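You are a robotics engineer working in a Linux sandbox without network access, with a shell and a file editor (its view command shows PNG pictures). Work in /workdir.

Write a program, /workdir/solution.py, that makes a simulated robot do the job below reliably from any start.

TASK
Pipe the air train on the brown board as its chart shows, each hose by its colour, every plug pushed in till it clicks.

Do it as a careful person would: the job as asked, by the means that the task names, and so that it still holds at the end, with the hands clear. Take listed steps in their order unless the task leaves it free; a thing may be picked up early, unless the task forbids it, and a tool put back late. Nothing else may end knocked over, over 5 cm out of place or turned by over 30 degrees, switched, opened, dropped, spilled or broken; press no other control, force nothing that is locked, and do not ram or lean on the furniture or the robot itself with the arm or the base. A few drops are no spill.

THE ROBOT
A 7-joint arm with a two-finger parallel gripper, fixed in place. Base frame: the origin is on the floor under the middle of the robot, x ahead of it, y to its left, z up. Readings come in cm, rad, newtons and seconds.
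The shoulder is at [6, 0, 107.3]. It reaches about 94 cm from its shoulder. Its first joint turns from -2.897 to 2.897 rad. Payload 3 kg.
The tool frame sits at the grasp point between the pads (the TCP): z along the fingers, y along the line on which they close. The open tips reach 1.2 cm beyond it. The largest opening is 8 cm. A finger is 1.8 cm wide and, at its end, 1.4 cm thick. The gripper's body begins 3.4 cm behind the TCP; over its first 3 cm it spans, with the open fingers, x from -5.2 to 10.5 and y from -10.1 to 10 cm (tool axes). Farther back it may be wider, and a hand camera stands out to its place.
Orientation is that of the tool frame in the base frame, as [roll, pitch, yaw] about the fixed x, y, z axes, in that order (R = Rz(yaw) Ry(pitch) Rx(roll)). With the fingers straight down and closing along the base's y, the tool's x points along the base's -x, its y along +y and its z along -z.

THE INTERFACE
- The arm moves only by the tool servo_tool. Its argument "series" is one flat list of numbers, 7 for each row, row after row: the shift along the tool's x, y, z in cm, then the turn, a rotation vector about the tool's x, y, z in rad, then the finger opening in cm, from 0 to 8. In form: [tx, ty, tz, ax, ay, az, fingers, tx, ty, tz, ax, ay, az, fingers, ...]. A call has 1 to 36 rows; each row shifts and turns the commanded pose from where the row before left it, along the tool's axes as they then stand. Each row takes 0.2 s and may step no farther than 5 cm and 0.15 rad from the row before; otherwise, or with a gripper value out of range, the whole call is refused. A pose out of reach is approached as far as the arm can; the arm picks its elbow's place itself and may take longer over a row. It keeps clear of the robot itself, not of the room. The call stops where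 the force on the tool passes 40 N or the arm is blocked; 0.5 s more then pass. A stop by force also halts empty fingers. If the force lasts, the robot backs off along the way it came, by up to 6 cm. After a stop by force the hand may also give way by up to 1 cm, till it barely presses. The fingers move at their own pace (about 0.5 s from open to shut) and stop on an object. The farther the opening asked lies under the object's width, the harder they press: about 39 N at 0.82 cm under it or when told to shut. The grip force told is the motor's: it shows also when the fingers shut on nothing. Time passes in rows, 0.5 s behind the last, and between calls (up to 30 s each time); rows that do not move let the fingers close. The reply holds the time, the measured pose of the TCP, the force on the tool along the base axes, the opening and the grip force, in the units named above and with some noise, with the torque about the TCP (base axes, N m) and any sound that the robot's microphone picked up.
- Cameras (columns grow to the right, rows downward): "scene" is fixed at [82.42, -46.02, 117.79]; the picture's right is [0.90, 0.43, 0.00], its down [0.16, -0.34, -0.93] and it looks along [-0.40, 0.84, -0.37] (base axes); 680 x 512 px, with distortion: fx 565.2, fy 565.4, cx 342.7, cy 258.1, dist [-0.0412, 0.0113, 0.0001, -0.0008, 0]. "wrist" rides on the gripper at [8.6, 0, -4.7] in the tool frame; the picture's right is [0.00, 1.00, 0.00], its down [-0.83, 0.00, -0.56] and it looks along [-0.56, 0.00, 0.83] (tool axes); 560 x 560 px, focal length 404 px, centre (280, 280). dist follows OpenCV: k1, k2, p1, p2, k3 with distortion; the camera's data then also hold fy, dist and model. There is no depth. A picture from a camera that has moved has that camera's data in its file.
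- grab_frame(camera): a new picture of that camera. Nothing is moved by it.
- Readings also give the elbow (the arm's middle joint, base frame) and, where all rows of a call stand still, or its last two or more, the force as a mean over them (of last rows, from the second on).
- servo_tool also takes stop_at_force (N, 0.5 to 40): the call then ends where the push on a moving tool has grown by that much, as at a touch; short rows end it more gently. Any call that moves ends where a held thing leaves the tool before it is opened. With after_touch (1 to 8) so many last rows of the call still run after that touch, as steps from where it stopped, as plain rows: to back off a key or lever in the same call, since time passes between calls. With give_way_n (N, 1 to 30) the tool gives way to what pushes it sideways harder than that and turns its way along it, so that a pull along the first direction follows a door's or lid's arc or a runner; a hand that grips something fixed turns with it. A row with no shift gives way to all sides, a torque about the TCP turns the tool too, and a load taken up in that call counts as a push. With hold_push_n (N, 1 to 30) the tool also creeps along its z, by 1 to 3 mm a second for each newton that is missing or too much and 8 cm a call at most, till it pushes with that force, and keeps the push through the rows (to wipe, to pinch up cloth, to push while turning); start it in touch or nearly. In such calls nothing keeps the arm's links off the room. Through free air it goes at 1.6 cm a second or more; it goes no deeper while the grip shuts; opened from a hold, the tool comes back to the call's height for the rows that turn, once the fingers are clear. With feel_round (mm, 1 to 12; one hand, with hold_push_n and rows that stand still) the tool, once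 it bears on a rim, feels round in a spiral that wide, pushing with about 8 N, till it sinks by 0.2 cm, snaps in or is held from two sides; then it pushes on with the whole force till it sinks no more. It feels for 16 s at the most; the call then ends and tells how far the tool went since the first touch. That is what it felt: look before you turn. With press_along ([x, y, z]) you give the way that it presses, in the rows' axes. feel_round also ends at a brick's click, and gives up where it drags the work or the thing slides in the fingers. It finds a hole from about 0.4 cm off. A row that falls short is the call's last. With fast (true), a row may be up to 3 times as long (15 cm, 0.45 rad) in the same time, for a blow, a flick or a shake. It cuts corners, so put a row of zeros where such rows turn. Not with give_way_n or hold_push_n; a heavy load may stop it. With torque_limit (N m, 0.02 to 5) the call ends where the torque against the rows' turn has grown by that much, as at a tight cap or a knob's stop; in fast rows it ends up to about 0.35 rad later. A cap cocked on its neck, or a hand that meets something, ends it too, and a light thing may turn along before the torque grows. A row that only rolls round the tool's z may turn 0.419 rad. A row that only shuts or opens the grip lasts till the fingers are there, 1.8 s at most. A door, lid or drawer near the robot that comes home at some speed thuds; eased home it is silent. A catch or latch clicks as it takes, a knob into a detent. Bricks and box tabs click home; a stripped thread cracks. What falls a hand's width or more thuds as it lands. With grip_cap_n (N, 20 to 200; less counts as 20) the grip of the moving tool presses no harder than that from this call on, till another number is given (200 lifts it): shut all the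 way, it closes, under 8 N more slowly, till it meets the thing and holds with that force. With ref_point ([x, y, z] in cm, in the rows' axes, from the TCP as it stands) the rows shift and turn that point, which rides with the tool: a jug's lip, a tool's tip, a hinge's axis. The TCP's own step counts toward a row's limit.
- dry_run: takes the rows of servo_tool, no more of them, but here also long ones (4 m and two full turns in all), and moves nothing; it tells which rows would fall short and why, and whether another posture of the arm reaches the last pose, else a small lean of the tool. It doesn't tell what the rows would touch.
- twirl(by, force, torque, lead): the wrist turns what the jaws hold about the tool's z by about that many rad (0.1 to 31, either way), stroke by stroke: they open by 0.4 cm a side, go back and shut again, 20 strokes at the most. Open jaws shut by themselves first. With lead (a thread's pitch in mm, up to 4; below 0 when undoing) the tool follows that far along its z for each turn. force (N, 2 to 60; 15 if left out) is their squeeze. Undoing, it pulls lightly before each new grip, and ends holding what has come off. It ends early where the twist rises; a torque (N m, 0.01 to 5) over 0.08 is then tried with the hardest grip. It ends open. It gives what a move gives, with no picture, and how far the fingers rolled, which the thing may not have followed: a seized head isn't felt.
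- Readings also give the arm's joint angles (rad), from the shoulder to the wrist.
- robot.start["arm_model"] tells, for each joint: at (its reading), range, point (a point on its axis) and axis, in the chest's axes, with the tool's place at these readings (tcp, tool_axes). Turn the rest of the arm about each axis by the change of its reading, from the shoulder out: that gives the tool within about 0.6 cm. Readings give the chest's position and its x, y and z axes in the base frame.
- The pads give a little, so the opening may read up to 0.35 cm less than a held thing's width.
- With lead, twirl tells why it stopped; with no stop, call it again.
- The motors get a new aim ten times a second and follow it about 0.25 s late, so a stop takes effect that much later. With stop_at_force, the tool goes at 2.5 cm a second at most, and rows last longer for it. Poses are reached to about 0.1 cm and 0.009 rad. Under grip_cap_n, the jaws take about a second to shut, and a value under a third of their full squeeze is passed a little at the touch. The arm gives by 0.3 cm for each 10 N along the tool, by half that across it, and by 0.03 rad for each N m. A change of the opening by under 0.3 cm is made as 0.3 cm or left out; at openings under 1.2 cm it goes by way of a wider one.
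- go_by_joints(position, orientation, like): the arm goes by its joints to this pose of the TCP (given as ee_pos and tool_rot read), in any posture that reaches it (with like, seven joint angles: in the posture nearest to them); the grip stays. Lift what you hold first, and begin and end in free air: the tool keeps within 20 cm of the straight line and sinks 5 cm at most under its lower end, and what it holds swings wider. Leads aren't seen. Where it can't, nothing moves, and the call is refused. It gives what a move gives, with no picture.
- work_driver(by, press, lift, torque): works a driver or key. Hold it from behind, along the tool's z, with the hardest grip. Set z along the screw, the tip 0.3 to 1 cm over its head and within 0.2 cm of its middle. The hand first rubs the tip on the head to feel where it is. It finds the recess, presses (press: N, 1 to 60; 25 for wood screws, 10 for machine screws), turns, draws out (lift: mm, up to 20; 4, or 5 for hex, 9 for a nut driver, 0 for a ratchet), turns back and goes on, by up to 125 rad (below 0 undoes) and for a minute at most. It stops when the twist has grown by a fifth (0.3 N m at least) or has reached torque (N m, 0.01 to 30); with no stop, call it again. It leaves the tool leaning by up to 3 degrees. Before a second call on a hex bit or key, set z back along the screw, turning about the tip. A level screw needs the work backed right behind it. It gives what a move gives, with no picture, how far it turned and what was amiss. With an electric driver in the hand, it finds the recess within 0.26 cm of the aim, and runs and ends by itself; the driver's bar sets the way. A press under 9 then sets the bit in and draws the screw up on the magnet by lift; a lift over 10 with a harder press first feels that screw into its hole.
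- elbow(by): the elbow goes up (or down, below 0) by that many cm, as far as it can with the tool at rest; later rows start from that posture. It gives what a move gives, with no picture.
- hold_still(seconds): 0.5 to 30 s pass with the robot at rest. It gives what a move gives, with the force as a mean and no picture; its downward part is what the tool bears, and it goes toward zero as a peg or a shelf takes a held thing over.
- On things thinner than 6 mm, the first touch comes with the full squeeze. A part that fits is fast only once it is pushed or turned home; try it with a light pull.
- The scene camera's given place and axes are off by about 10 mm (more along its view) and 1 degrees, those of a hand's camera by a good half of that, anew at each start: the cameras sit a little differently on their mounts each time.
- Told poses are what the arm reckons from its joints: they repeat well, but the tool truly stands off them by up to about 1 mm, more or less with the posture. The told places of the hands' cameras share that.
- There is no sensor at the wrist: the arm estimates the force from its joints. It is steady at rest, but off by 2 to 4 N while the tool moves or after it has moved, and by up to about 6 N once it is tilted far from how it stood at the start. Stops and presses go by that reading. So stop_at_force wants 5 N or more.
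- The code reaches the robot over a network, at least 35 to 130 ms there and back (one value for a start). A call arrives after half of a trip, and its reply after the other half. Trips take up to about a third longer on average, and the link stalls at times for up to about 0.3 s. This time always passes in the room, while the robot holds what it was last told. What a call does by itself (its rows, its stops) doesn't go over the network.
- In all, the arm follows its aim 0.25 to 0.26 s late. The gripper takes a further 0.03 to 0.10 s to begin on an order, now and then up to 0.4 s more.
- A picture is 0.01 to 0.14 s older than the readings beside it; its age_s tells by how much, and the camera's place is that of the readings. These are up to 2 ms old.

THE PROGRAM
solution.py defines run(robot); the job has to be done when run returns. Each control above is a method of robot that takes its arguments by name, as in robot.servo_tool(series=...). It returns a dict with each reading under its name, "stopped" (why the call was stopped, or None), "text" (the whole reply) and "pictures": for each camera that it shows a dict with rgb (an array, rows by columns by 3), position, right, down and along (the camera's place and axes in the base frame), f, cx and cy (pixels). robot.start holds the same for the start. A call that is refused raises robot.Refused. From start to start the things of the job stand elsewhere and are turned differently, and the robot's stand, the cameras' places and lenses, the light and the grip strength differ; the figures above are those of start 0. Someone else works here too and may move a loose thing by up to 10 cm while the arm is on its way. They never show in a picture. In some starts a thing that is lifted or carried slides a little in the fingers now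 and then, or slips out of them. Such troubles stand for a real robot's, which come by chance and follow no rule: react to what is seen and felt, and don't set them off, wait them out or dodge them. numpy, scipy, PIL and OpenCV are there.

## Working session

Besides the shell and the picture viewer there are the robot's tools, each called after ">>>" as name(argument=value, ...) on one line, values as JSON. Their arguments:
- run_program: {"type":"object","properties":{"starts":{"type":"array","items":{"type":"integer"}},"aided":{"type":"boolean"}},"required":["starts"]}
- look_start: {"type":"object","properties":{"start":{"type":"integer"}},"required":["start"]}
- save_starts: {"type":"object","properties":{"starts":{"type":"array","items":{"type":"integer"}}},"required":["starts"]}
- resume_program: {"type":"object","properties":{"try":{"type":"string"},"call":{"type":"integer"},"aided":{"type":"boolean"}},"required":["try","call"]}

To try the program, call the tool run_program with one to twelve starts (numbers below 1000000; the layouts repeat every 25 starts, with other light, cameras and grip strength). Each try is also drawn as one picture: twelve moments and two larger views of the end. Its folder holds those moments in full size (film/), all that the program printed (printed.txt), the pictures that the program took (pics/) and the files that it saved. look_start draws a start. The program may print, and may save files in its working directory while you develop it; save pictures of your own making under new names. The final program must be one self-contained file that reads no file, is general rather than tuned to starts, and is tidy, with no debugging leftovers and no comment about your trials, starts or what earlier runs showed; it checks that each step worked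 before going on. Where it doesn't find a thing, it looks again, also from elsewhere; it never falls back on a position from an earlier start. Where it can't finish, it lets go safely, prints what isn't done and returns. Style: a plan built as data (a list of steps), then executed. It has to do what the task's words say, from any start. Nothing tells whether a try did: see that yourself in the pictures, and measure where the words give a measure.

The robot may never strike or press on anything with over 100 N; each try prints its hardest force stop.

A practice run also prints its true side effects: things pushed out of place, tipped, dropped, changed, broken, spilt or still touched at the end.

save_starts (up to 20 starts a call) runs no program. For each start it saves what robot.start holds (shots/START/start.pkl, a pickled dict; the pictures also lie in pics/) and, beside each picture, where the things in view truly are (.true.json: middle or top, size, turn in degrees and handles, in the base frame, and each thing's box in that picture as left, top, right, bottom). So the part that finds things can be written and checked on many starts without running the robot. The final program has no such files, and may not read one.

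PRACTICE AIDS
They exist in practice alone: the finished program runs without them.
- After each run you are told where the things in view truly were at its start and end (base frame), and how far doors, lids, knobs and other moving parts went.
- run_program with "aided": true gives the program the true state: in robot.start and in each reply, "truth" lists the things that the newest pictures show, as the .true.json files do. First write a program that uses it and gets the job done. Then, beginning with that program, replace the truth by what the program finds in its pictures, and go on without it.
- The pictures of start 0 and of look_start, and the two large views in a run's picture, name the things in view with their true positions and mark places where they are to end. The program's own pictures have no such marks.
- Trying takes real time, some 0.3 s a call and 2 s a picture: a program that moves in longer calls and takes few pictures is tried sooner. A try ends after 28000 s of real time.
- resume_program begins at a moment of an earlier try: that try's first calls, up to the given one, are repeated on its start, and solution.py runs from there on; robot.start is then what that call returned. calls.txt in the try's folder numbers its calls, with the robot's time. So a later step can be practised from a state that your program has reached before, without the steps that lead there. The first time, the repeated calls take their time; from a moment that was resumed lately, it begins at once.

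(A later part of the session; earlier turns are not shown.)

```bash
cd /workdir && sed -n 1,620p solution.py
```

```text
"""Pipes the air train on the brown board: five hoses, each plug pushed in till it clicks.

Lengths are in cm, angles in rad. The board's frame has its origin on the table under FLOW IN:
s runs along the row of sockets to the right, d away from the robot, z up.
"""
import heapq
from collections import namedtuple
from contextlib import suppress
from functools import cached_property, lru_cache
from itertools import combinations, islice, permutations, product

import cv2
import numpy as np
from scipy.linalg import solveh_banded
from scipy.ndimage import map_coordinates
from scipy.optimize import least_squares
from scipy.spatial import cKDTree
from scipy.spatial.transform import Rotation as Rot

UP = np.array([0.0, 0.0, 1.0])
TABLE = 74.0
CAMERA_AT = np.array([8.6, 0.0, -4.7])
CAMERA_TILT = np.radians(34.2)

Pose = namedtuple("Pose", "p R")


class Trouble(Exception):
    """A step did not work; its text says what was seen or felt."""


class NoWay(Trouble):
    """The arm can't get to a pose; it has come to no harm."""


def unit(v):
    v = np.asarray(v, float)
    return v / (np.linalg.norm(v, axis=-1, keepdims=True) + 1e-12)


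def turn(rotvec):
    return Rot.from_rotvec(rotvec).as_matrix()


def frame(z, x):
    """Axes with the given z, and x as near to the given one as can be."""
    z = unit(z)
    x = unit(x - z * np.dot(x, z))
    return np.column_stack([x, np.cross(z, x), z])


def inverse(pose):
    return Pose(-pose.R.T @ pose.p, pose.R.T)


def compose(a, b):
    return Pose(a.p + a.R @ b.p, a.R @ b.R)


def raised(pose, height):
    return Pose(pose.p + height * UP, pose.R)


def between(a, b, shift, angle):
    """Poses from behind a up to b, in even steps no longer than shift and angle."""
    w = Rot.from_matrix(a.R.T @ b.R).as_rotvec()
    n = max(1, int(np.ceil(max(np.linalg.norm(b.p - a.p) / shift, np.linalg.norm(w) / angle))))
    return [Pose(a.p + (b.p - a.p) * k / n, a.R @ turn(w * k / n)) for k in range(1, n + 1)]


def look_pose(target, direction, distance, top):
    """Tool pose whose camera looks at target along direction, the picture's top toward top."""
    R = frame(direction, np.asarray(top, float)) @ turn([0, CAMERA_TILT, 0])
    return Pose(target - distance * unit(direction) - R @ CAMERA_AT, R)


# ---------------------------------------------------------------- the arm's kinematics

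class Kinematics:
    """Postures and joint paths from the arm model that the robot tells."""

    def __init__(self, start, origin):
        model = start["arm_model"]
        chest = compose(inverse(origin), Pose(np.array(start["chest position"]), np.array(start["chest axes"]).T))
        self.rest = np.array(model["at"])
        self.low, self.high = np.array(model["range"]).T
        # Farther than this, the elbow would come to the mast behind the robot, or the hand to the forearm.
        self.high[0], self.low[1], self.low[5] = 2.45, -0.75, -0.3
        self.points = np.array(model["point"]) @ chest.R.T + chest.p
        self.axes = unit(model["axis"]) @ chest.R.T
        self.tcp = chest.R @ np.array(model["tcp"]) + chest.p
        self.tool = Rot.from_matrix(chest.R @ np.array(model["tool_axes"]).T).as_matrix()
        self.skew = np.array([np.cross(np.eye(3), a) for a in self.axes])
        self.shoulder, self.chest = self.points[0], chest

    def forward(self, Q):
        """For each posture: the tool's place and axes, and each joint's point and axis."""
        d = (np.atleast_2d(Q) - self.rest)[..., None, None]
        E = np.eye(3) + np.sin(d) * self.skew + (1 - np.cos(d)) * (self.skew @ self.skew)
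        R, t = np.eye(3)[None], np.zeros(3)
        P, A = np.empty((2, len(E), 7, 3))
        for i in range(7):
            P[:, i], A[:, i] = R @ self.points[i] + t, R @ self.axes[i]
            R = R @ E[:, i]
            t = P[:, i] - R @ self.points[i]
        return R @ self.tcp + t, R @ self.tool, P, A

    def margin(self, Q):
        return np.minimum(Q - self.low, self.high - Q).min(-1)

    def may_reach(self, pose, spare=0.0):
        """A quick test of whether the wrist's middle can come within the stretched arm's length."""
        flange = pose.p - 20.7 * pose.R[:, 2] - self.shoulder
        along = flange @ pose.R[:, 2]
        return np.hypot(along, np.sqrt(flange @ flange - along ** 2) - 8.8) < 71.0 - spare

    def fold(self, P, A):
        """How far the forearm keeps from the upper arm, and how that changes with the joints."""
        forearm, upper_arm = P[:, 5] + 3.8 * A[:, 5] - 15.7 * A[:, 4], P[:, 1] + 2.6 * A[:, 1] + 18.5 * A[:, 2]
        slope = (np.cross(A, forearm[:, None] - P) * unit(forearm - upper_arm)[:, None]).sum(2)
        return np.linalg.norm(forearm - upper_arm, axis=1) - 18.5, slope * [0, 0, 1, 1, 1, 0, 0]

    def _miss(self, Q, p, R):
        """How far the tool is off the poses (cm, rad) and the arm folded too tightly; and the slopes of these."""
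        p1, R1, P, A = self.forward(Q)
        room, slope = self.fold(P, A)
        error = np.c_[p1 - p, Rot.from_matrix(R1 @ np.swapaxes(R, -1, -2)).as_rotvec(), np.minimum(room - 1, 0)]
        slopes = np.concatenate([np.cross(A, p1[:, None] - P), A, (slope * (room < 1)[:, None])[..., None]], 2)
        return error, slopes.transpose(0, 2, 1)

    def _strain(self, Q):
        """How far each joint stands in the zone near its stops, signed."""
        return np.maximum(Q - self.high + 0.45, 0) + np.minimum(Q - self.low - 0.45, 0)

    def postures(self, pose):
        """Different postures that reach the pose, the freest first."""
        bearing = np.arctan2(*((pose.p - self.shoulder) @ self.chest.R)[1::-1])
        seeds = [[bearing - side, 0.3 + 0.5 * side ** 2, side, 2.2, wrist, 0.9, roll]
                 for side in (0, 0.6, -0.6, 1.2, -1.2) for wrist in (0, -2, 2) for roll in (-2.6, -0.8, 1.2)]
        Q = np.clip(seeds, self.low + 0.1, self.high - 0.1)
        weight = np.array([1, 1, 1, 30, 30, 30, 1.0])
        for k in range(45):
            error, J = self._miss(Q, pose.p, pose.R)
            error, J, strain = error * weight, J * weight[:, None], self._strain(Q)
            ease = (4.0 if k < 38 else 0.0) * (strain != 0)
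            H = J.transpose(0, 2, 1) @ J + np.eye(7) * (ease + 1.0)[:, None]
            step = -np.linalg.solve(H, (np.einsum("nij,ni->nj", J, error) + ease * strain)[..., None])[..., 0]
            step /= np.maximum(1, np.abs(step).max(1, keepdims=True) / 0.4)
            Q = np.clip(Q + step, self.low + 0.06, self.high - 0.06)
        Q = Q[np.linalg.norm(self._miss(Q, pose.p, pose.R)[0] * weight, axis=1) < 0.1]
        found = []
        for q in Q[np.argsort((self._strain(Q) ** 2).sum(1))]:
            if all(np.abs(q - other).max() > 0.45 for other in found):
                found.append(q)
        return found

    def nudged(self, q, pose):
        """The posture that q becomes if the tool goes straight to a pose nearby."""
        return self.follow([pose], q, q, True)[0][0]

    def follow(self, poses, first, last, steady):
        """A smooth joint path between two postures that keeps to the poses as well as it can.

        Unless steady, the tool may turn freely on the way. Returns the path and its cost.
        """
        n = len(poses)
        p, R = np.array([x.p for x in poses]), np.array([x.R for x in poses])
        Q = first + (last - first) * np.linspace(1 / n, 1, n)[:, None]
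        weight = np.tile(np.repeat([1.0, 10.0, 4.0] if steady else [0.7, 1.0, 4.0], [3, 3, 1]), (n, 1))
        weight[-1, :6] = np.repeat([20, 200], 3)
        ease, smooth, tie = 6.0, 12.0, 100.0
        for _ in range(30):
            error, J = self._miss(Q, p, R)
            error, J, strain = error * weight, J * weight[..., None], self._strain(Q)
            steps = np.diff(np.vstack([first, Q]), axis=0)
            slope = np.einsum("nij,ni->nj", J, error) + ease * strain + smooth * steps
            slope[:-1] -= smooth * steps[1:]
            slope[-1] += tie * (Q[-1] - last)
            stuck = ((Q <= self.low + 0.06) & (slope > 0)) | ((Q >= self.high - 0.06) & (slope < 0))
            H = J.transpose(0, 2, 1) @ J + np.eye(7) * (ease * (strain != 0) + 2 * smooth + 1e6 * stuck)[:, None]
            H[-1] += np.eye(7) * (tie - smooth)
            band = np.zeros((8, 7 * n))
            for k in range(7):
                band[k].reshape(n, 7)[:, :7 - k] = np.diagonal(H, -k, 1, 2)
            band[7, :-7] = -smooth
            step = -solveh_banded(band[:7 * n], slope.ravel(), lower=True).reshape(n, 7)
            Q = np.clip(Q + step / max(1, np.abs(step).max() / 0.3), self.low + 0.06, self.high - 0.06)
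        error = self._miss(Q, p, R)[0] * weight
        steps = np.diff(np.vstack([first, Q]), axis=0)
        strain = (self._strain(Q) ** 2).sum(1)
        return Q, (error ** 2).sum() + ease * (strain.sum() + 24 * strain[-1]) + smooth * (steps ** 2).sum()


# ---------------------------------------------------------------- the workplace, in the board's frame

# Socket faces: place along the row, and height over the table.
SOCKETS = {name: np.array([s, 0.0, z]) for name, s, z in [
    ("FLOW IN", 0.0, 9.6), ("FLOW OUT", 3.8, 9.6), ("DRYER IN", 8.6, 11.1), ("DRYER OUT", 12.4, 11.1),
    ("TRAP IN", 17.2, 9.1), ("TRAP OUT", 21.0, 9.1), ("FOAM IN", 25.8, 11.1), ("FOAM OUT", 29.6, 11.1),
    ("METER IN", 36.3, 9.1)]}
PUMP_OUTLET = np.array([-9.0, -1.5, 6.5])

# Boxes as s, d and z ranges.
HEADS = [(s - 3.6, s + 3.6, -3.2, 1.65, z - 2.2, z)
         for s, z in [(1.9, 9.6), (10.5, 11.1), (19.1, 9.1), (27.7, 11.1), (36.3, 9.1)]]
OPAQUE = HEADS + [(32.9, 39.7, -3.2, 1.65, 0, 7), (-10.4, -3.5, -3.9, 2.9, 0, 6), (0.0, 3.8, -2.3, 1.5, 0, 7.4)]
COLUMNS = [(s - r * wide, s + r * wide, -0.7 - r * deep, -0.7 + r * deep, 0, top) for s in (10.5, 19.1, 27.7)
           for r, top in [(1.85, 9), (2.85, 1.9)] for wide, deep in [(1, 0.4), (0.75, 0.75), (0.4, 1)]]
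BOARD = (-11.5, 41.0, -5.5, 4.5, 0, 1.2)
CHART_STAND = (-18.0, 46.0, 7.0, 35.0, 0, 27.0)
TABLE_TOP = (-42.0, 76.0, -20.5, 30.0, -5.0, 0.0)
WALL = (-99.0, -44.0, -150.0, 99.0, -74.0, 150.0)
# The table comes first.
SOLIDS = np.array([(-99, 150, -20.5, 99, -20, 0), BOARD, CHART_STAND, WALL, *OPAQUE, *COLUMNS], float)

# A plug along its axis, from the tip: brass pin, eight-sided body, conical sleeve.
PIN_END, BODY_END, SLEEVE_END = 1.4, 3.75, 4.8
PIN_RADIUS, BODY_RADIUS, HOSE_RADIUS = 0.275, 0.775, 0.32
# A hose's length, and its bending stiffness over a plug's weight.
HOSE_LENGTH, HOSE_STIFFNESS = 37, 85.0
# With one plug upright, the hose stands as an arch, and its other plug hangs about this far aside and lower.
HANG_ASIDE, HANG_LOWER = 5.8, 6.5


class Plug(namedtuple("Plug", "tip axis")):
    """A plug's tip, and the way that it points."""

    def at(self, back):
        return self.tip - np.multiply.outer(back, self.axis)

    def moved(self, pose):
        return Plug(pose.p + pose.R @ self.tip, pose.R @ self.axis)


def heading(yaw):
    """The level direction that is turned left by yaw from straight away from the robot."""
    return np.array([-np.sin(yaw), np.cos(yaw), 0.0])


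def gap(points, boxes):
    """Distance of each point from the nearest box; below zero inside one."""
    sides = np.reshape(boxes, (-1, 3, 2)).transpose(1, 2, 0)
    out = [np.maximum(low - x[..., None], x[..., None] - high)
           for x, (low, high) in zip(np.moveaxis(points, -1, 0), sides)]
    return (np.sqrt(sum(np.maximum(x, 0) ** 2 for x in out)) + np.minimum(np.max(out, 0), 0)).min(-1)


def inland(points):
    """How far each point lies from the table's front and side edges."""
    s, d = points[..., 0], points[..., 1]
    return np.min([s - TABLE_TOP[0], TABLE_TOP[1] - s, d - TABLE_TOP[2]], 0)


def lattice(box, step):
    """Points that fill a box, no farther apart than step."""
    sides = [np.linspace(a, b, int(np.ceil((b - a) / step)) + 1) for a, b in np.reshape(box, (3, 2))]
    return np.stack(np.meshgrid(*sides, indexing="ij"), -1).reshape(-1, 3)


def arch(a, b):
    """Points along a hose that stands on two upright plugs."""
    rise, t = (HOSE_LENGTH - 0.6 * np.linalg.norm(b - a)) / 1.55 * UP, np.linspace(0, 1, 30)[:, None]
    return (1 - t) ** 3 * a + 3 * t * (1 - t) * ((1 - t) * a + t * b + rise) + t ** 3 * b


@lru_cache
def wires(boxes, step):
    """Points along the edges of the boxes."""
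    points = [(lattice(box, step), np.reshape(box, (3, 2))) for box in boxes]
    return np.vstack([x[np.isclose(x[..., None], ends).any(2).sum(1) > 1] for x, ends in points])


def placed(points, p, R):
    """Points given in the tool's axes, for one pose or for many."""
    return np.asarray(p)[..., None, :] + points @ np.swapaxes(R, -1, -2)


def clearance(boxes, step, p, R, solids):
    """How far boxes of the hand keep from the solids, with the tool at one place or several; 2 cm at the most."""
    points, sides = placed(wires(boxes, step), p, R).reshape(-1, 3), np.reshape(solids, (-1, 3, 2))
    sides = sides[((sides[..., 0] < points.max(0) + 2) & (sides[..., 1] > points.min(0) - 2)).all(1)]
    if not len(sides):
        return 2.0
    corners = sides[:, range(3), list(product((0, 1), repeat=3))].reshape(-1, 1, 3)
    return min(2.0, gap(points, sides).min(), gap((corners - p) @ R, boxes).min())


def finger_boxes(opening):
    """The two fingers in the tool's axes."""
    return tuple((-0.9, 0.9, *sorted([side * opening / 2, side * (opening / 2 + thick)]), z0, z1)
                 for side in (-1, 1) for thick, z0, z1 in [(1.4, -0.6, 1.2), (2.0, -1.5, -0.6), (2.55, -3.4, -1.5)])


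# The gripper's body, the camera on its stalk, and the wrist.
PALM_BOXES = ((-2.0, 2.0, -10.1, 10.1, -7.0, -3.4), (-3.1, 3.1, -10.1, 10.1, -10.0, -7.0),
              (-5.2, -2.7, -1.6, 1.6, -8.3, -4.6), (3.0, 7.2, -1.0, 1.0, -9.5, -7.5),
              (7.2, 9.8, -1.5, 1.5, -7.8, -4.9), (9.8, 10.5, -1.5, 1.5, -7.5, -6.0))
WRIST_BOX = (-5.0, 5.0, -5.0, 5.0, -25.0, -10.0)


def hand_points(opening):
    return wires((*finger_boxes(opening), *PALM_BOXES, WRIST_BOX), 2.6)


def lowest_tip(pose, opening):
    return placed(wires(finger_boxes(opening), 9), *pose)[:, 2].min()


# ---------------------------------------------------------------- pictures

# Hue and its leeway in degrees, least saturation, and the mix of R, G, B that is zero on grey.
PAINTS = {"red": (1, 9, 0.36, (1, -0.5, -0.5)), "yellow": (45, 12, 0.45, (0.5, 0.5, -1)),
          "green": (131, 20, 0.30, (-0.5, 1, -0.5)), "blue": (224, 10, 0.42, (-0.5, -0.5, 1)),
          "brass": (33, 9, 0.75, (0.5, 0.5, -1))}


def ramp(x, at, width):
    return np.clip((x - at) / width + 0.5, 0, 1)


def sample(image, uv):
    return map_coordinates(image, [uv[..., 1], uv[..., 0]], order=1, mode="nearest")


def white_of(rgb):
    """The colour that grey things have in this picture."""
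    pixels = rgb[::4, ::4].reshape(-1, 3).astype(float)
    top = pixels.max(1)
    grey = pixels[(np.ptp(pixels, axis=1) < 0.25 * top) & (top > 60) & (top < 240)]
    return np.median(grey / grey.mean(1, keepdims=True), 0) * np.median(grey)
< truncated lines 331-335 >
...trix(axes).as_matrix())


class View:
    """A picture of the hand camera, with the camera's true pose and the tool's."""

    def __init__(self, picture, camera, tool, opening):
        self.rgb, self.camera, self.tool, self.opening = picture["rgb"], camera, tool, opening
        self.focal, self.centre = picture["f"], np.array([picture["cx"], picture["cy"]]) - 0.5
        self._paint, self._chroma, self._thickness, self._foreign = {}, {}, {}, {}

    def project(self, points):
        """Pixels and depths."""
        local = (points - self.camera.p) @ self.camera.R
        depth = np.maximum(local[..., 2], 0.01)
        return self.centre + self.focal * local[..., :2] / depth[..., None], depth

    def rays(self, uv):
        return np.concatenate([(uv - self.centre) / self.focal, np.ones_like(uv[..., :1])], -1) @ self.camera.R.T

    @cached_property
    def balanced(self):
        """The picture with grey things at 1. What bright light has cut off from yellow and blue is made up for."""
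        red, green, blue = cv2.split(self.rgb.astype(np.float32))
        red += ramp(red, 240, 20) * np.maximum(0, blue + (green - blue) / 0.72 - red)
        blue += ramp(blue, 245, 15) * np.clip(red + (green - red) / 0.3 - blue, 0, 60)
        return cv2.GaussianBlur(cv2.merge([red, green, blue]), (0, 0), 0.7) / white_of(self.rgb).astype(np.float32)

    @cached_property
    def hsv(self):
        return cv2.split(cv2.cvtColor(self.balanced, cv2.COLOR_RGB2HSV))

    @cached_property
    def horizon(self):
        """For every fourth pixel, the depth at which a finger or a unit blocks the sight."""
        rows, columns = self.rgb.shape[:2]
        rays = self.rays(np.stack(np.meshgrid(np.arange(0, columns, 4), np.arange(0, rows, 4)), -1) + 1.5)
        nearest = np.full(rays.shape[:2], np.inf)
        for boxes, pose in [(OPAQUE, Pose(np.zeros(3), np.eye(3))), (finger_boxes(self.opening), self.tool)]:
            eye, slopes = (self.camera.p - pose.p) @ pose.R, 1 / (rays @ pose.R + 1e-9)
            for box in np.reshape(boxes, (-1, 3, 2)):
                a, b = (box[:, 0] - eye) * slopes, (box[:, 1] - eye) * slopes
                enter, leave = np.minimum(a, b).max(-1), np.maximum(a, b).min(-1)
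                nearest = np.where((enter < leave) & (enter > 0), np.minimum(nearest, enter), nearest)
        return nearest

    def sight(self, points):
        """Pixels and depths of the points, and whether each is in plain view."""
        uv, depth = self.project(points)
        inside = (uv > 1).all(-1) & (uv < np.array(self.rgb.shape[1::-1]) - 2).all(-1) & (depth > 2)
        cell = (uv * inside[..., None] / 4).astype(int)
        return uv, depth, inside & (depth < self.horizon[cell[..., 1], cell[..., 0]] + 0.5)

    def paint(self, colour):
        """How surely each pixel has that colour, from 0 to 1."""
        if colour not in self._paint:
            hue, saturation, value = self.hsv
            if colour == "black":
                self._paint[colour] = ramp(-value, -0.52, 0.16) * ramp(-saturation * value, -0.11, 0.06)
            else:
                middle, leeway, least, _ = PAINTS[colour]
                off = np.abs((hue - middle + 180) % 360 - 180)
                self._paint[colour] = ramp(-off, -leeway, 6) * ramp(saturation, least, 0.2) * ramp(value, 0.08, 0.06)
            if colour == "brass":
                self._paint[colour] = np.maximum(self._paint[colour], self.paint("yellow"))
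        return self._paint[colour]

    def chroma(self, colour):
        """A picture that steps down evenly across the outline of a thing of that colour."""
        if colour not in self._chroma:
            mix = PAINTS[colour][3] if colour in PAINTS else (-0.25, -0.25, -0.25)
            self._chroma[colour] = self.balanced @ np.array(mix, np.float32)
        return self._chroma[colour]

    def thickness(self, colour):
        """Each pixel's distance from the outline of that colour's patches; below zero outside them."""
        if colour not in self._thickness:
            mask = (self.paint(colour) > 0.4).astype(np.uint8)
            inside, outside = (cv2.distanceTransform(part, cv2.DIST_L2, 5) for part in (mask, 1 - mask))
            self._thickness[colour] = inside - np.minimum(outside, 999) + 1 - mask
        return self._thickness[colour]

    def foreign(self, colour):
        """How surely a hose of another colour covers each pixel."""
        if colour not in self._foreign:
            others = [self.paint(other) for other in [*PAINTS, "black"] if other not in (colour, "brass")]
            self._foreign[colour] = cv2.dilate(np.max(others, axis=0), np.ones((3, 3)))
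        return self._foreign[colour]


# ---------------------------------------------------------------- finding the board

def find_rings(view):
    """Pixel centres of the sockets: brass rings round a dark hole, on a white face."""
    image = view.balanced
    warmth = (image[..., 0] - image[..., 2]) / (image[..., 0] + image[..., 2] + 0.14)
    mask = ((warmth > 0.16) & (image.mean(2) > 0.28)).astype(np.uint8)
    outlines, family = cv2.findContours(mask, cv2.RETR_CCOMP, cv2.CHAIN_APPROX_NONE)
    angles, radii = np.linspace(0, 2 * np.pi, 48, endpoint=False), np.linspace(0, 1.5, 61)
    blue, centres = np.ascontiguousarray(image[..., 2]), []
    for outline, (_, _, child, parent) in zip(outlines, family[0] if outlines else []):
        if parent >= 0 or child < 0 or not 20 < len(outline) < 300:
            continue
        centre, (a, b), slant = cv2.fitEllipse(outline)
        if min(a, b) < 0.3 * max(a, b) or abs(cv2.contourArea(outline) / (np.pi * a * b / 4) - 1) > 0.12:
            continue
        spokes = np.c_[a / 2 * np.cos(angles), b / 2 * np.sin(angles)] @ turn(UP * np.radians(slant))[:2, :2].T
        light = sample(blue, centre + spokes[:, None] * radii[:, None])
        white, brass = np.median(light[:, 54:58]), np.median(light[:, 33:37])
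        if np.median(light[:, :8]) > 0.6 * white or white < 1.4 * brass:
            continue
        half = (white + brass) / 2
        step = 35 + np.argmax(light[:, 35:] > half, axis=1)
        k = np.flatnonzero(step > 35)
        if len(k) >= 44:
            before, after = light[k, step[k] - 1], light[k, step[k]]
            rim = centre + spokes[k] * (radii[step[k] - 1] + 0.025 * (half - before) / (after - before))[:, None]
            centres.append(cv2.fitEllipse(rim.astype(np.float32))[0])
    return np.reshape(centres, (-1, 2))


def guess_board(view, shoulder):
    """The board's pose from one picture of most of its sockets, or None."""
    row, rings = np.array(list(SOCKETS.values())), find_rings(view)
    if len(rings) < 6:
        return None
    rays, eye = view.rays(rings), view.camera.p
    spots = eye[:2] + rays[:, None, :2] * ((TABLE + row[:, 2] - eye[2]) / rays[:, None, 2])[..., None]
    best, pose = 5.5, None
    for (i, j), (a, b) in product(permutations(range(len(rings)), 2), combinations(range(len(row)), 2)):
        along = (spots[j, b] - spots[i, a]) / (row[b, 0] - row[a, 0])
        scale, first = np.linalg.norm(along), spots[i, a] - along * row[a, 0]
        if abs(scale - 1) > 0.07 or (first - shoulder[:2]) @ [-along[1], along[0]] < 0:
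            continue
        misses = np.linalg.norm(spots - (first + row[:, :1] * along), axis=2).min(1)
        votes = np.exp(-(misses / 0.3) ** 2).sum()
        if votes > best:
            middle = row[:, 0].mean() * (along - unit(along))
            best, pose = votes, Pose(np.r_[first + middle, TABLE], frame(UP, np.r_[along, 0]))
    return pose


def match_rings(view, leeway):
    """The sockets that the view shows, and the pixel of each."""
    row, rings = np.array(list(SOCKETS.values())), find_rings(view)
    misses = np.linalg.norm(np.cross(row - view.camera.p, unit(view.rays(rings))[:, None]), axis=2)
    near = misses.min(1) < leeway
    return row[misses.argmin(1)[near]], rings[near]


def calibrate(views):
    """Corrections to the camera's mount and to the board's pose, from the sockets in several views."""
    seen = [(view, *match_rings(view, 1.8)) for view in views]

    def misses(x):
        out = [x[:3] / 0.6 * 0.3, x[3:6] / 0.012 * 0.3, x[8:9] / 0.5 * 0.3]
        for view, sockets, pixels in seen:
            camera = compose(view.camera, Pose(x[:3], turn(x[3:6])))
            local = (sockets @ turn(UP * x[9]).T + x[6:9] - camera.p) @ camera.R
            out.append((view.centre + view.focal * local[:, :2] / local[:, 2:] - pixels).ravel())
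        return np.concatenate(out)

    fit = least_squares(misses, np.zeros(10), loss="soft_l1", f_scale=0.5)
    if sum(len(pixels) for _, _, pixels in seen) < 25 or np.median(np.abs(fit.fun)) > 1.5:
        raise Trouble("the sockets in the pictures don't agree")
    return Pose(fit.x[:3], turn(fit.x[3:6])), Pose(fit.x[6:9], turn(UP * fit.x[9]))


# ---------------------------------------------------------------- finding plugs and hoses

def stencil(backs, sides):
    return np.array([(back, side) for back in backs for side in sides], float)


# Spots on and round a plug's picture (back from the tip, sideways), and what they should show.
ROUND_PIN = np.r_[stencil([0.3, 0.8], [-0.6, 0.6]), stencil([-0.55], [-0.2, 0.2])]
LOOKS = [("brass", True, 0.2, stencil([0.2, 0.6, 1.0], [0])),
         ("own", False, 0.1, ROUND_PIN),
         ("either", False, 0.05, ROUND_PIN),
         ("own", True, 0.35, stencil([1.7, 2.3, 2.9, 3.5], [-0.52, 0, 0.52])),
         ("own", False, 0.15, np.r_[stencil([1.9, 2.6, 3.3], [-1.1, 1.1]), stencil([4.35, 5.0], [-0.8, 0.8])]),
         ("own", True, 0.15, stencil([4.2, 4.8, 5.5, 6.2], [0]))]


def sphere(count):
    z = np.linspace(-1, 1, count + 2)[1:-1]
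    angle = np.arange(count) * np.pi * (3 - np.sqrt(5))
    return np.c_[np.sqrt(1 - z * z) * np.cos(angle), np.sqrt(1 - z * z) * np.sin(angle), z]


def likeness(views, colour, tips, axes):
    """How much each of these places looks like a plug of that colour, from 0 to 1."""
    tips, axes = np.atleast_2d(tips, axes)
    total = np.zeros(len(tips))
    for kind, present, weight, spots in LOOKS:
        agree, seen = np.full(len(tips), 0.05), np.full(len(tips), 0.1)
        for view in views:
            sideways = unit(np.cross(axes, tips - view.camera.p))
            uv, _, clear = view.sight(tips[:, None] - spots[:, :1] * axes[:, None] + spots[:, 1:] * sideways[:, None])
            wanted = {"brass": ["brass"], "own": [colour], "either": ["brass", colour]}[kind]
            shown = np.max([sample(view.paint(c), uv) for c in wanted], axis=0)
            agree += (clear * (shown if present else 1 - shown)).mean(1)
            seen += clear.mean(1)
        total += weight * np.log(0.05 + 0.95 * agree / seen)
    return np.exp(total)


def carve(views, colour, box, least, step=0.35):
    """Points of the box at which all views that see them show the colour, and how thick it is there."""
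    points = lattice(box, step)
    thick, seen = np.zeros((2, len(points)))
    for view in views:
        uv, depth, clear = view.sight(points)
        here = sample(view.thickness(colour), uv) * depth / view.focal
        keep = ~clear | (here > least)
        points, thick, seen = points[keep], (thick + clear * np.minimum(here, 0.8))[keep], (seen + clear)[keep]
    keep = (seen >= min(2, len(views))) & (gap(points, OPAQUE) > 0)
    return points[keep], (thick / np.maximum(seen, 1))[keep]


def peaks(points, values, apart, most):
    """The points of highest value that lie no closer together than apart."""
    points, out = points[np.argsort(-values)], []
    while len(points) and len(out) < most:
        out.append(points[0])
        points = points[np.linalg.norm(points - points[0], axis=1) > apart]
    return np.reshape(out, (-1, 3))


def outline(plug, view):
    """Points on the plug's outline in this view, their outward directions, and which are brass."""
    sideways = unit(np.cross(plug.axis, plug.at(2.4) - view.camera.p))
    nearer = np.cross(plug.axis, sideways)
    rows = []
    for side in (-1, 1):
        rows += [(back, side * PIN_RADIUS, 0, side, True) for back in np.linspace(0.25, 1.0, 5)]
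        rows += [(back, side * BODY_RADIUS, 0, side, False) for back in np.linspace(1.6, 3.5, 11)]
        rows += [(back, side * (0.505 - 0.125 * (back - BODY_END)), 0, side, False) for back in (4.1, 4.3, 4.5)]
        rows += [(0, side * w, 0.2, 0, True) for w in (0.03, 0.08, 0.13)]
        rows += [(PIN_END, side * w, 0.72, 0, False) for w in (0.42, 0.5, 0.58)]
    back, lateral, rim, side, brass = np.array(rows).T
    facing = np.sign((view.camera.p - plug.at(back)) @ plug.axis)
    bulge = -facing * np.sqrt(np.maximum(rim ** 2 - lateral ** 2, 0))
    points = plug.at(back) + lateral[:, None] * sideways + bulge[:, None] * nearer
    return points, side[:, None] * sideways + (side == 0)[:, None] * plug.axis, brass > 0


def edges_near(plug, view, colour, reach):
    """Where the picture's edges lie next to the plug's outline: pixels, normals and their weights."""
    points, outward, brass = outline(plug, view)
    uv, depth, clear = view.sight(points)
    normals = unit(view.project(points + 0.1 * outward)[0] - uv)
    span = max(2.0, reach * view.focal / depth.mean())
    offsets = np.arange(-span - 1, span + 1.1, 0.5)
    lines = uv[:, None] + normals[:, None] * offsets[:, None]
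    level = np.where(brass[:, None], sample(view.chroma("brass"), lines), sample(view.chroma(colour), lines))
    inside = np.where(brass, sample(view.paint("brass"), uv - normals * min(span, 4)),
                      sample(view.paint(colour), uv - normals * min(span, 4)))
    fall = level[:, :-2] - level[:, 2:]
    k, line = 1 + fall[:, 1:-1].argmax(1), np.arange(len(uv))
    before, top, after = fall[line, k - 1], fall[line, k], fall[line, k + 1]
    shift = offsets[k + 1] + 0.25 * np.clip((before - after) / np.minimum(before - 2 * top + after, -1e-6), -1, 1)
    weight = clear * (top >= np.maximum(before, after)) * ramp(top, 0.035, 0.05) * (0.4 + 0.6 * inside)
    return uv + normals * shift[:, None], normals, weight


def fit_plug(views, colour, plug):
    """The plug moved till its outline lies on the edges in the views."""
    for reach in (0.3, 0.2, 0.1, 0.05):
        edges = [edges_near(plug, view, colour, reach) for view in views]
        start, across = plug, frame(plug.axis, np.roll(plug.axis, 1) * [1, -1, 1] + 0.01)[:, :2]

        def shifted(x):
            axis = unit(start.axis + across @ x[3:])
            return Plug(start.at(2.4) + x[:3] + 2.4 * axis, axis)

        def misses(x):
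            moved = shifted(x)
            return np.concatenate([weight * ((view.project(outline(moved, view)[0])[0] - uv) * normals).sum(1)
                                   for view, (uv, normals, weight) in zip(views, edges)] + [x * 1.5])

        plug = shifted(least_squares(misses, np.zeros(5), loss="cauchy", f_scale=0.5 + 3 * reach, max_nfev=8).x)
    return plug


def rim(back, left, right, *radii):
```

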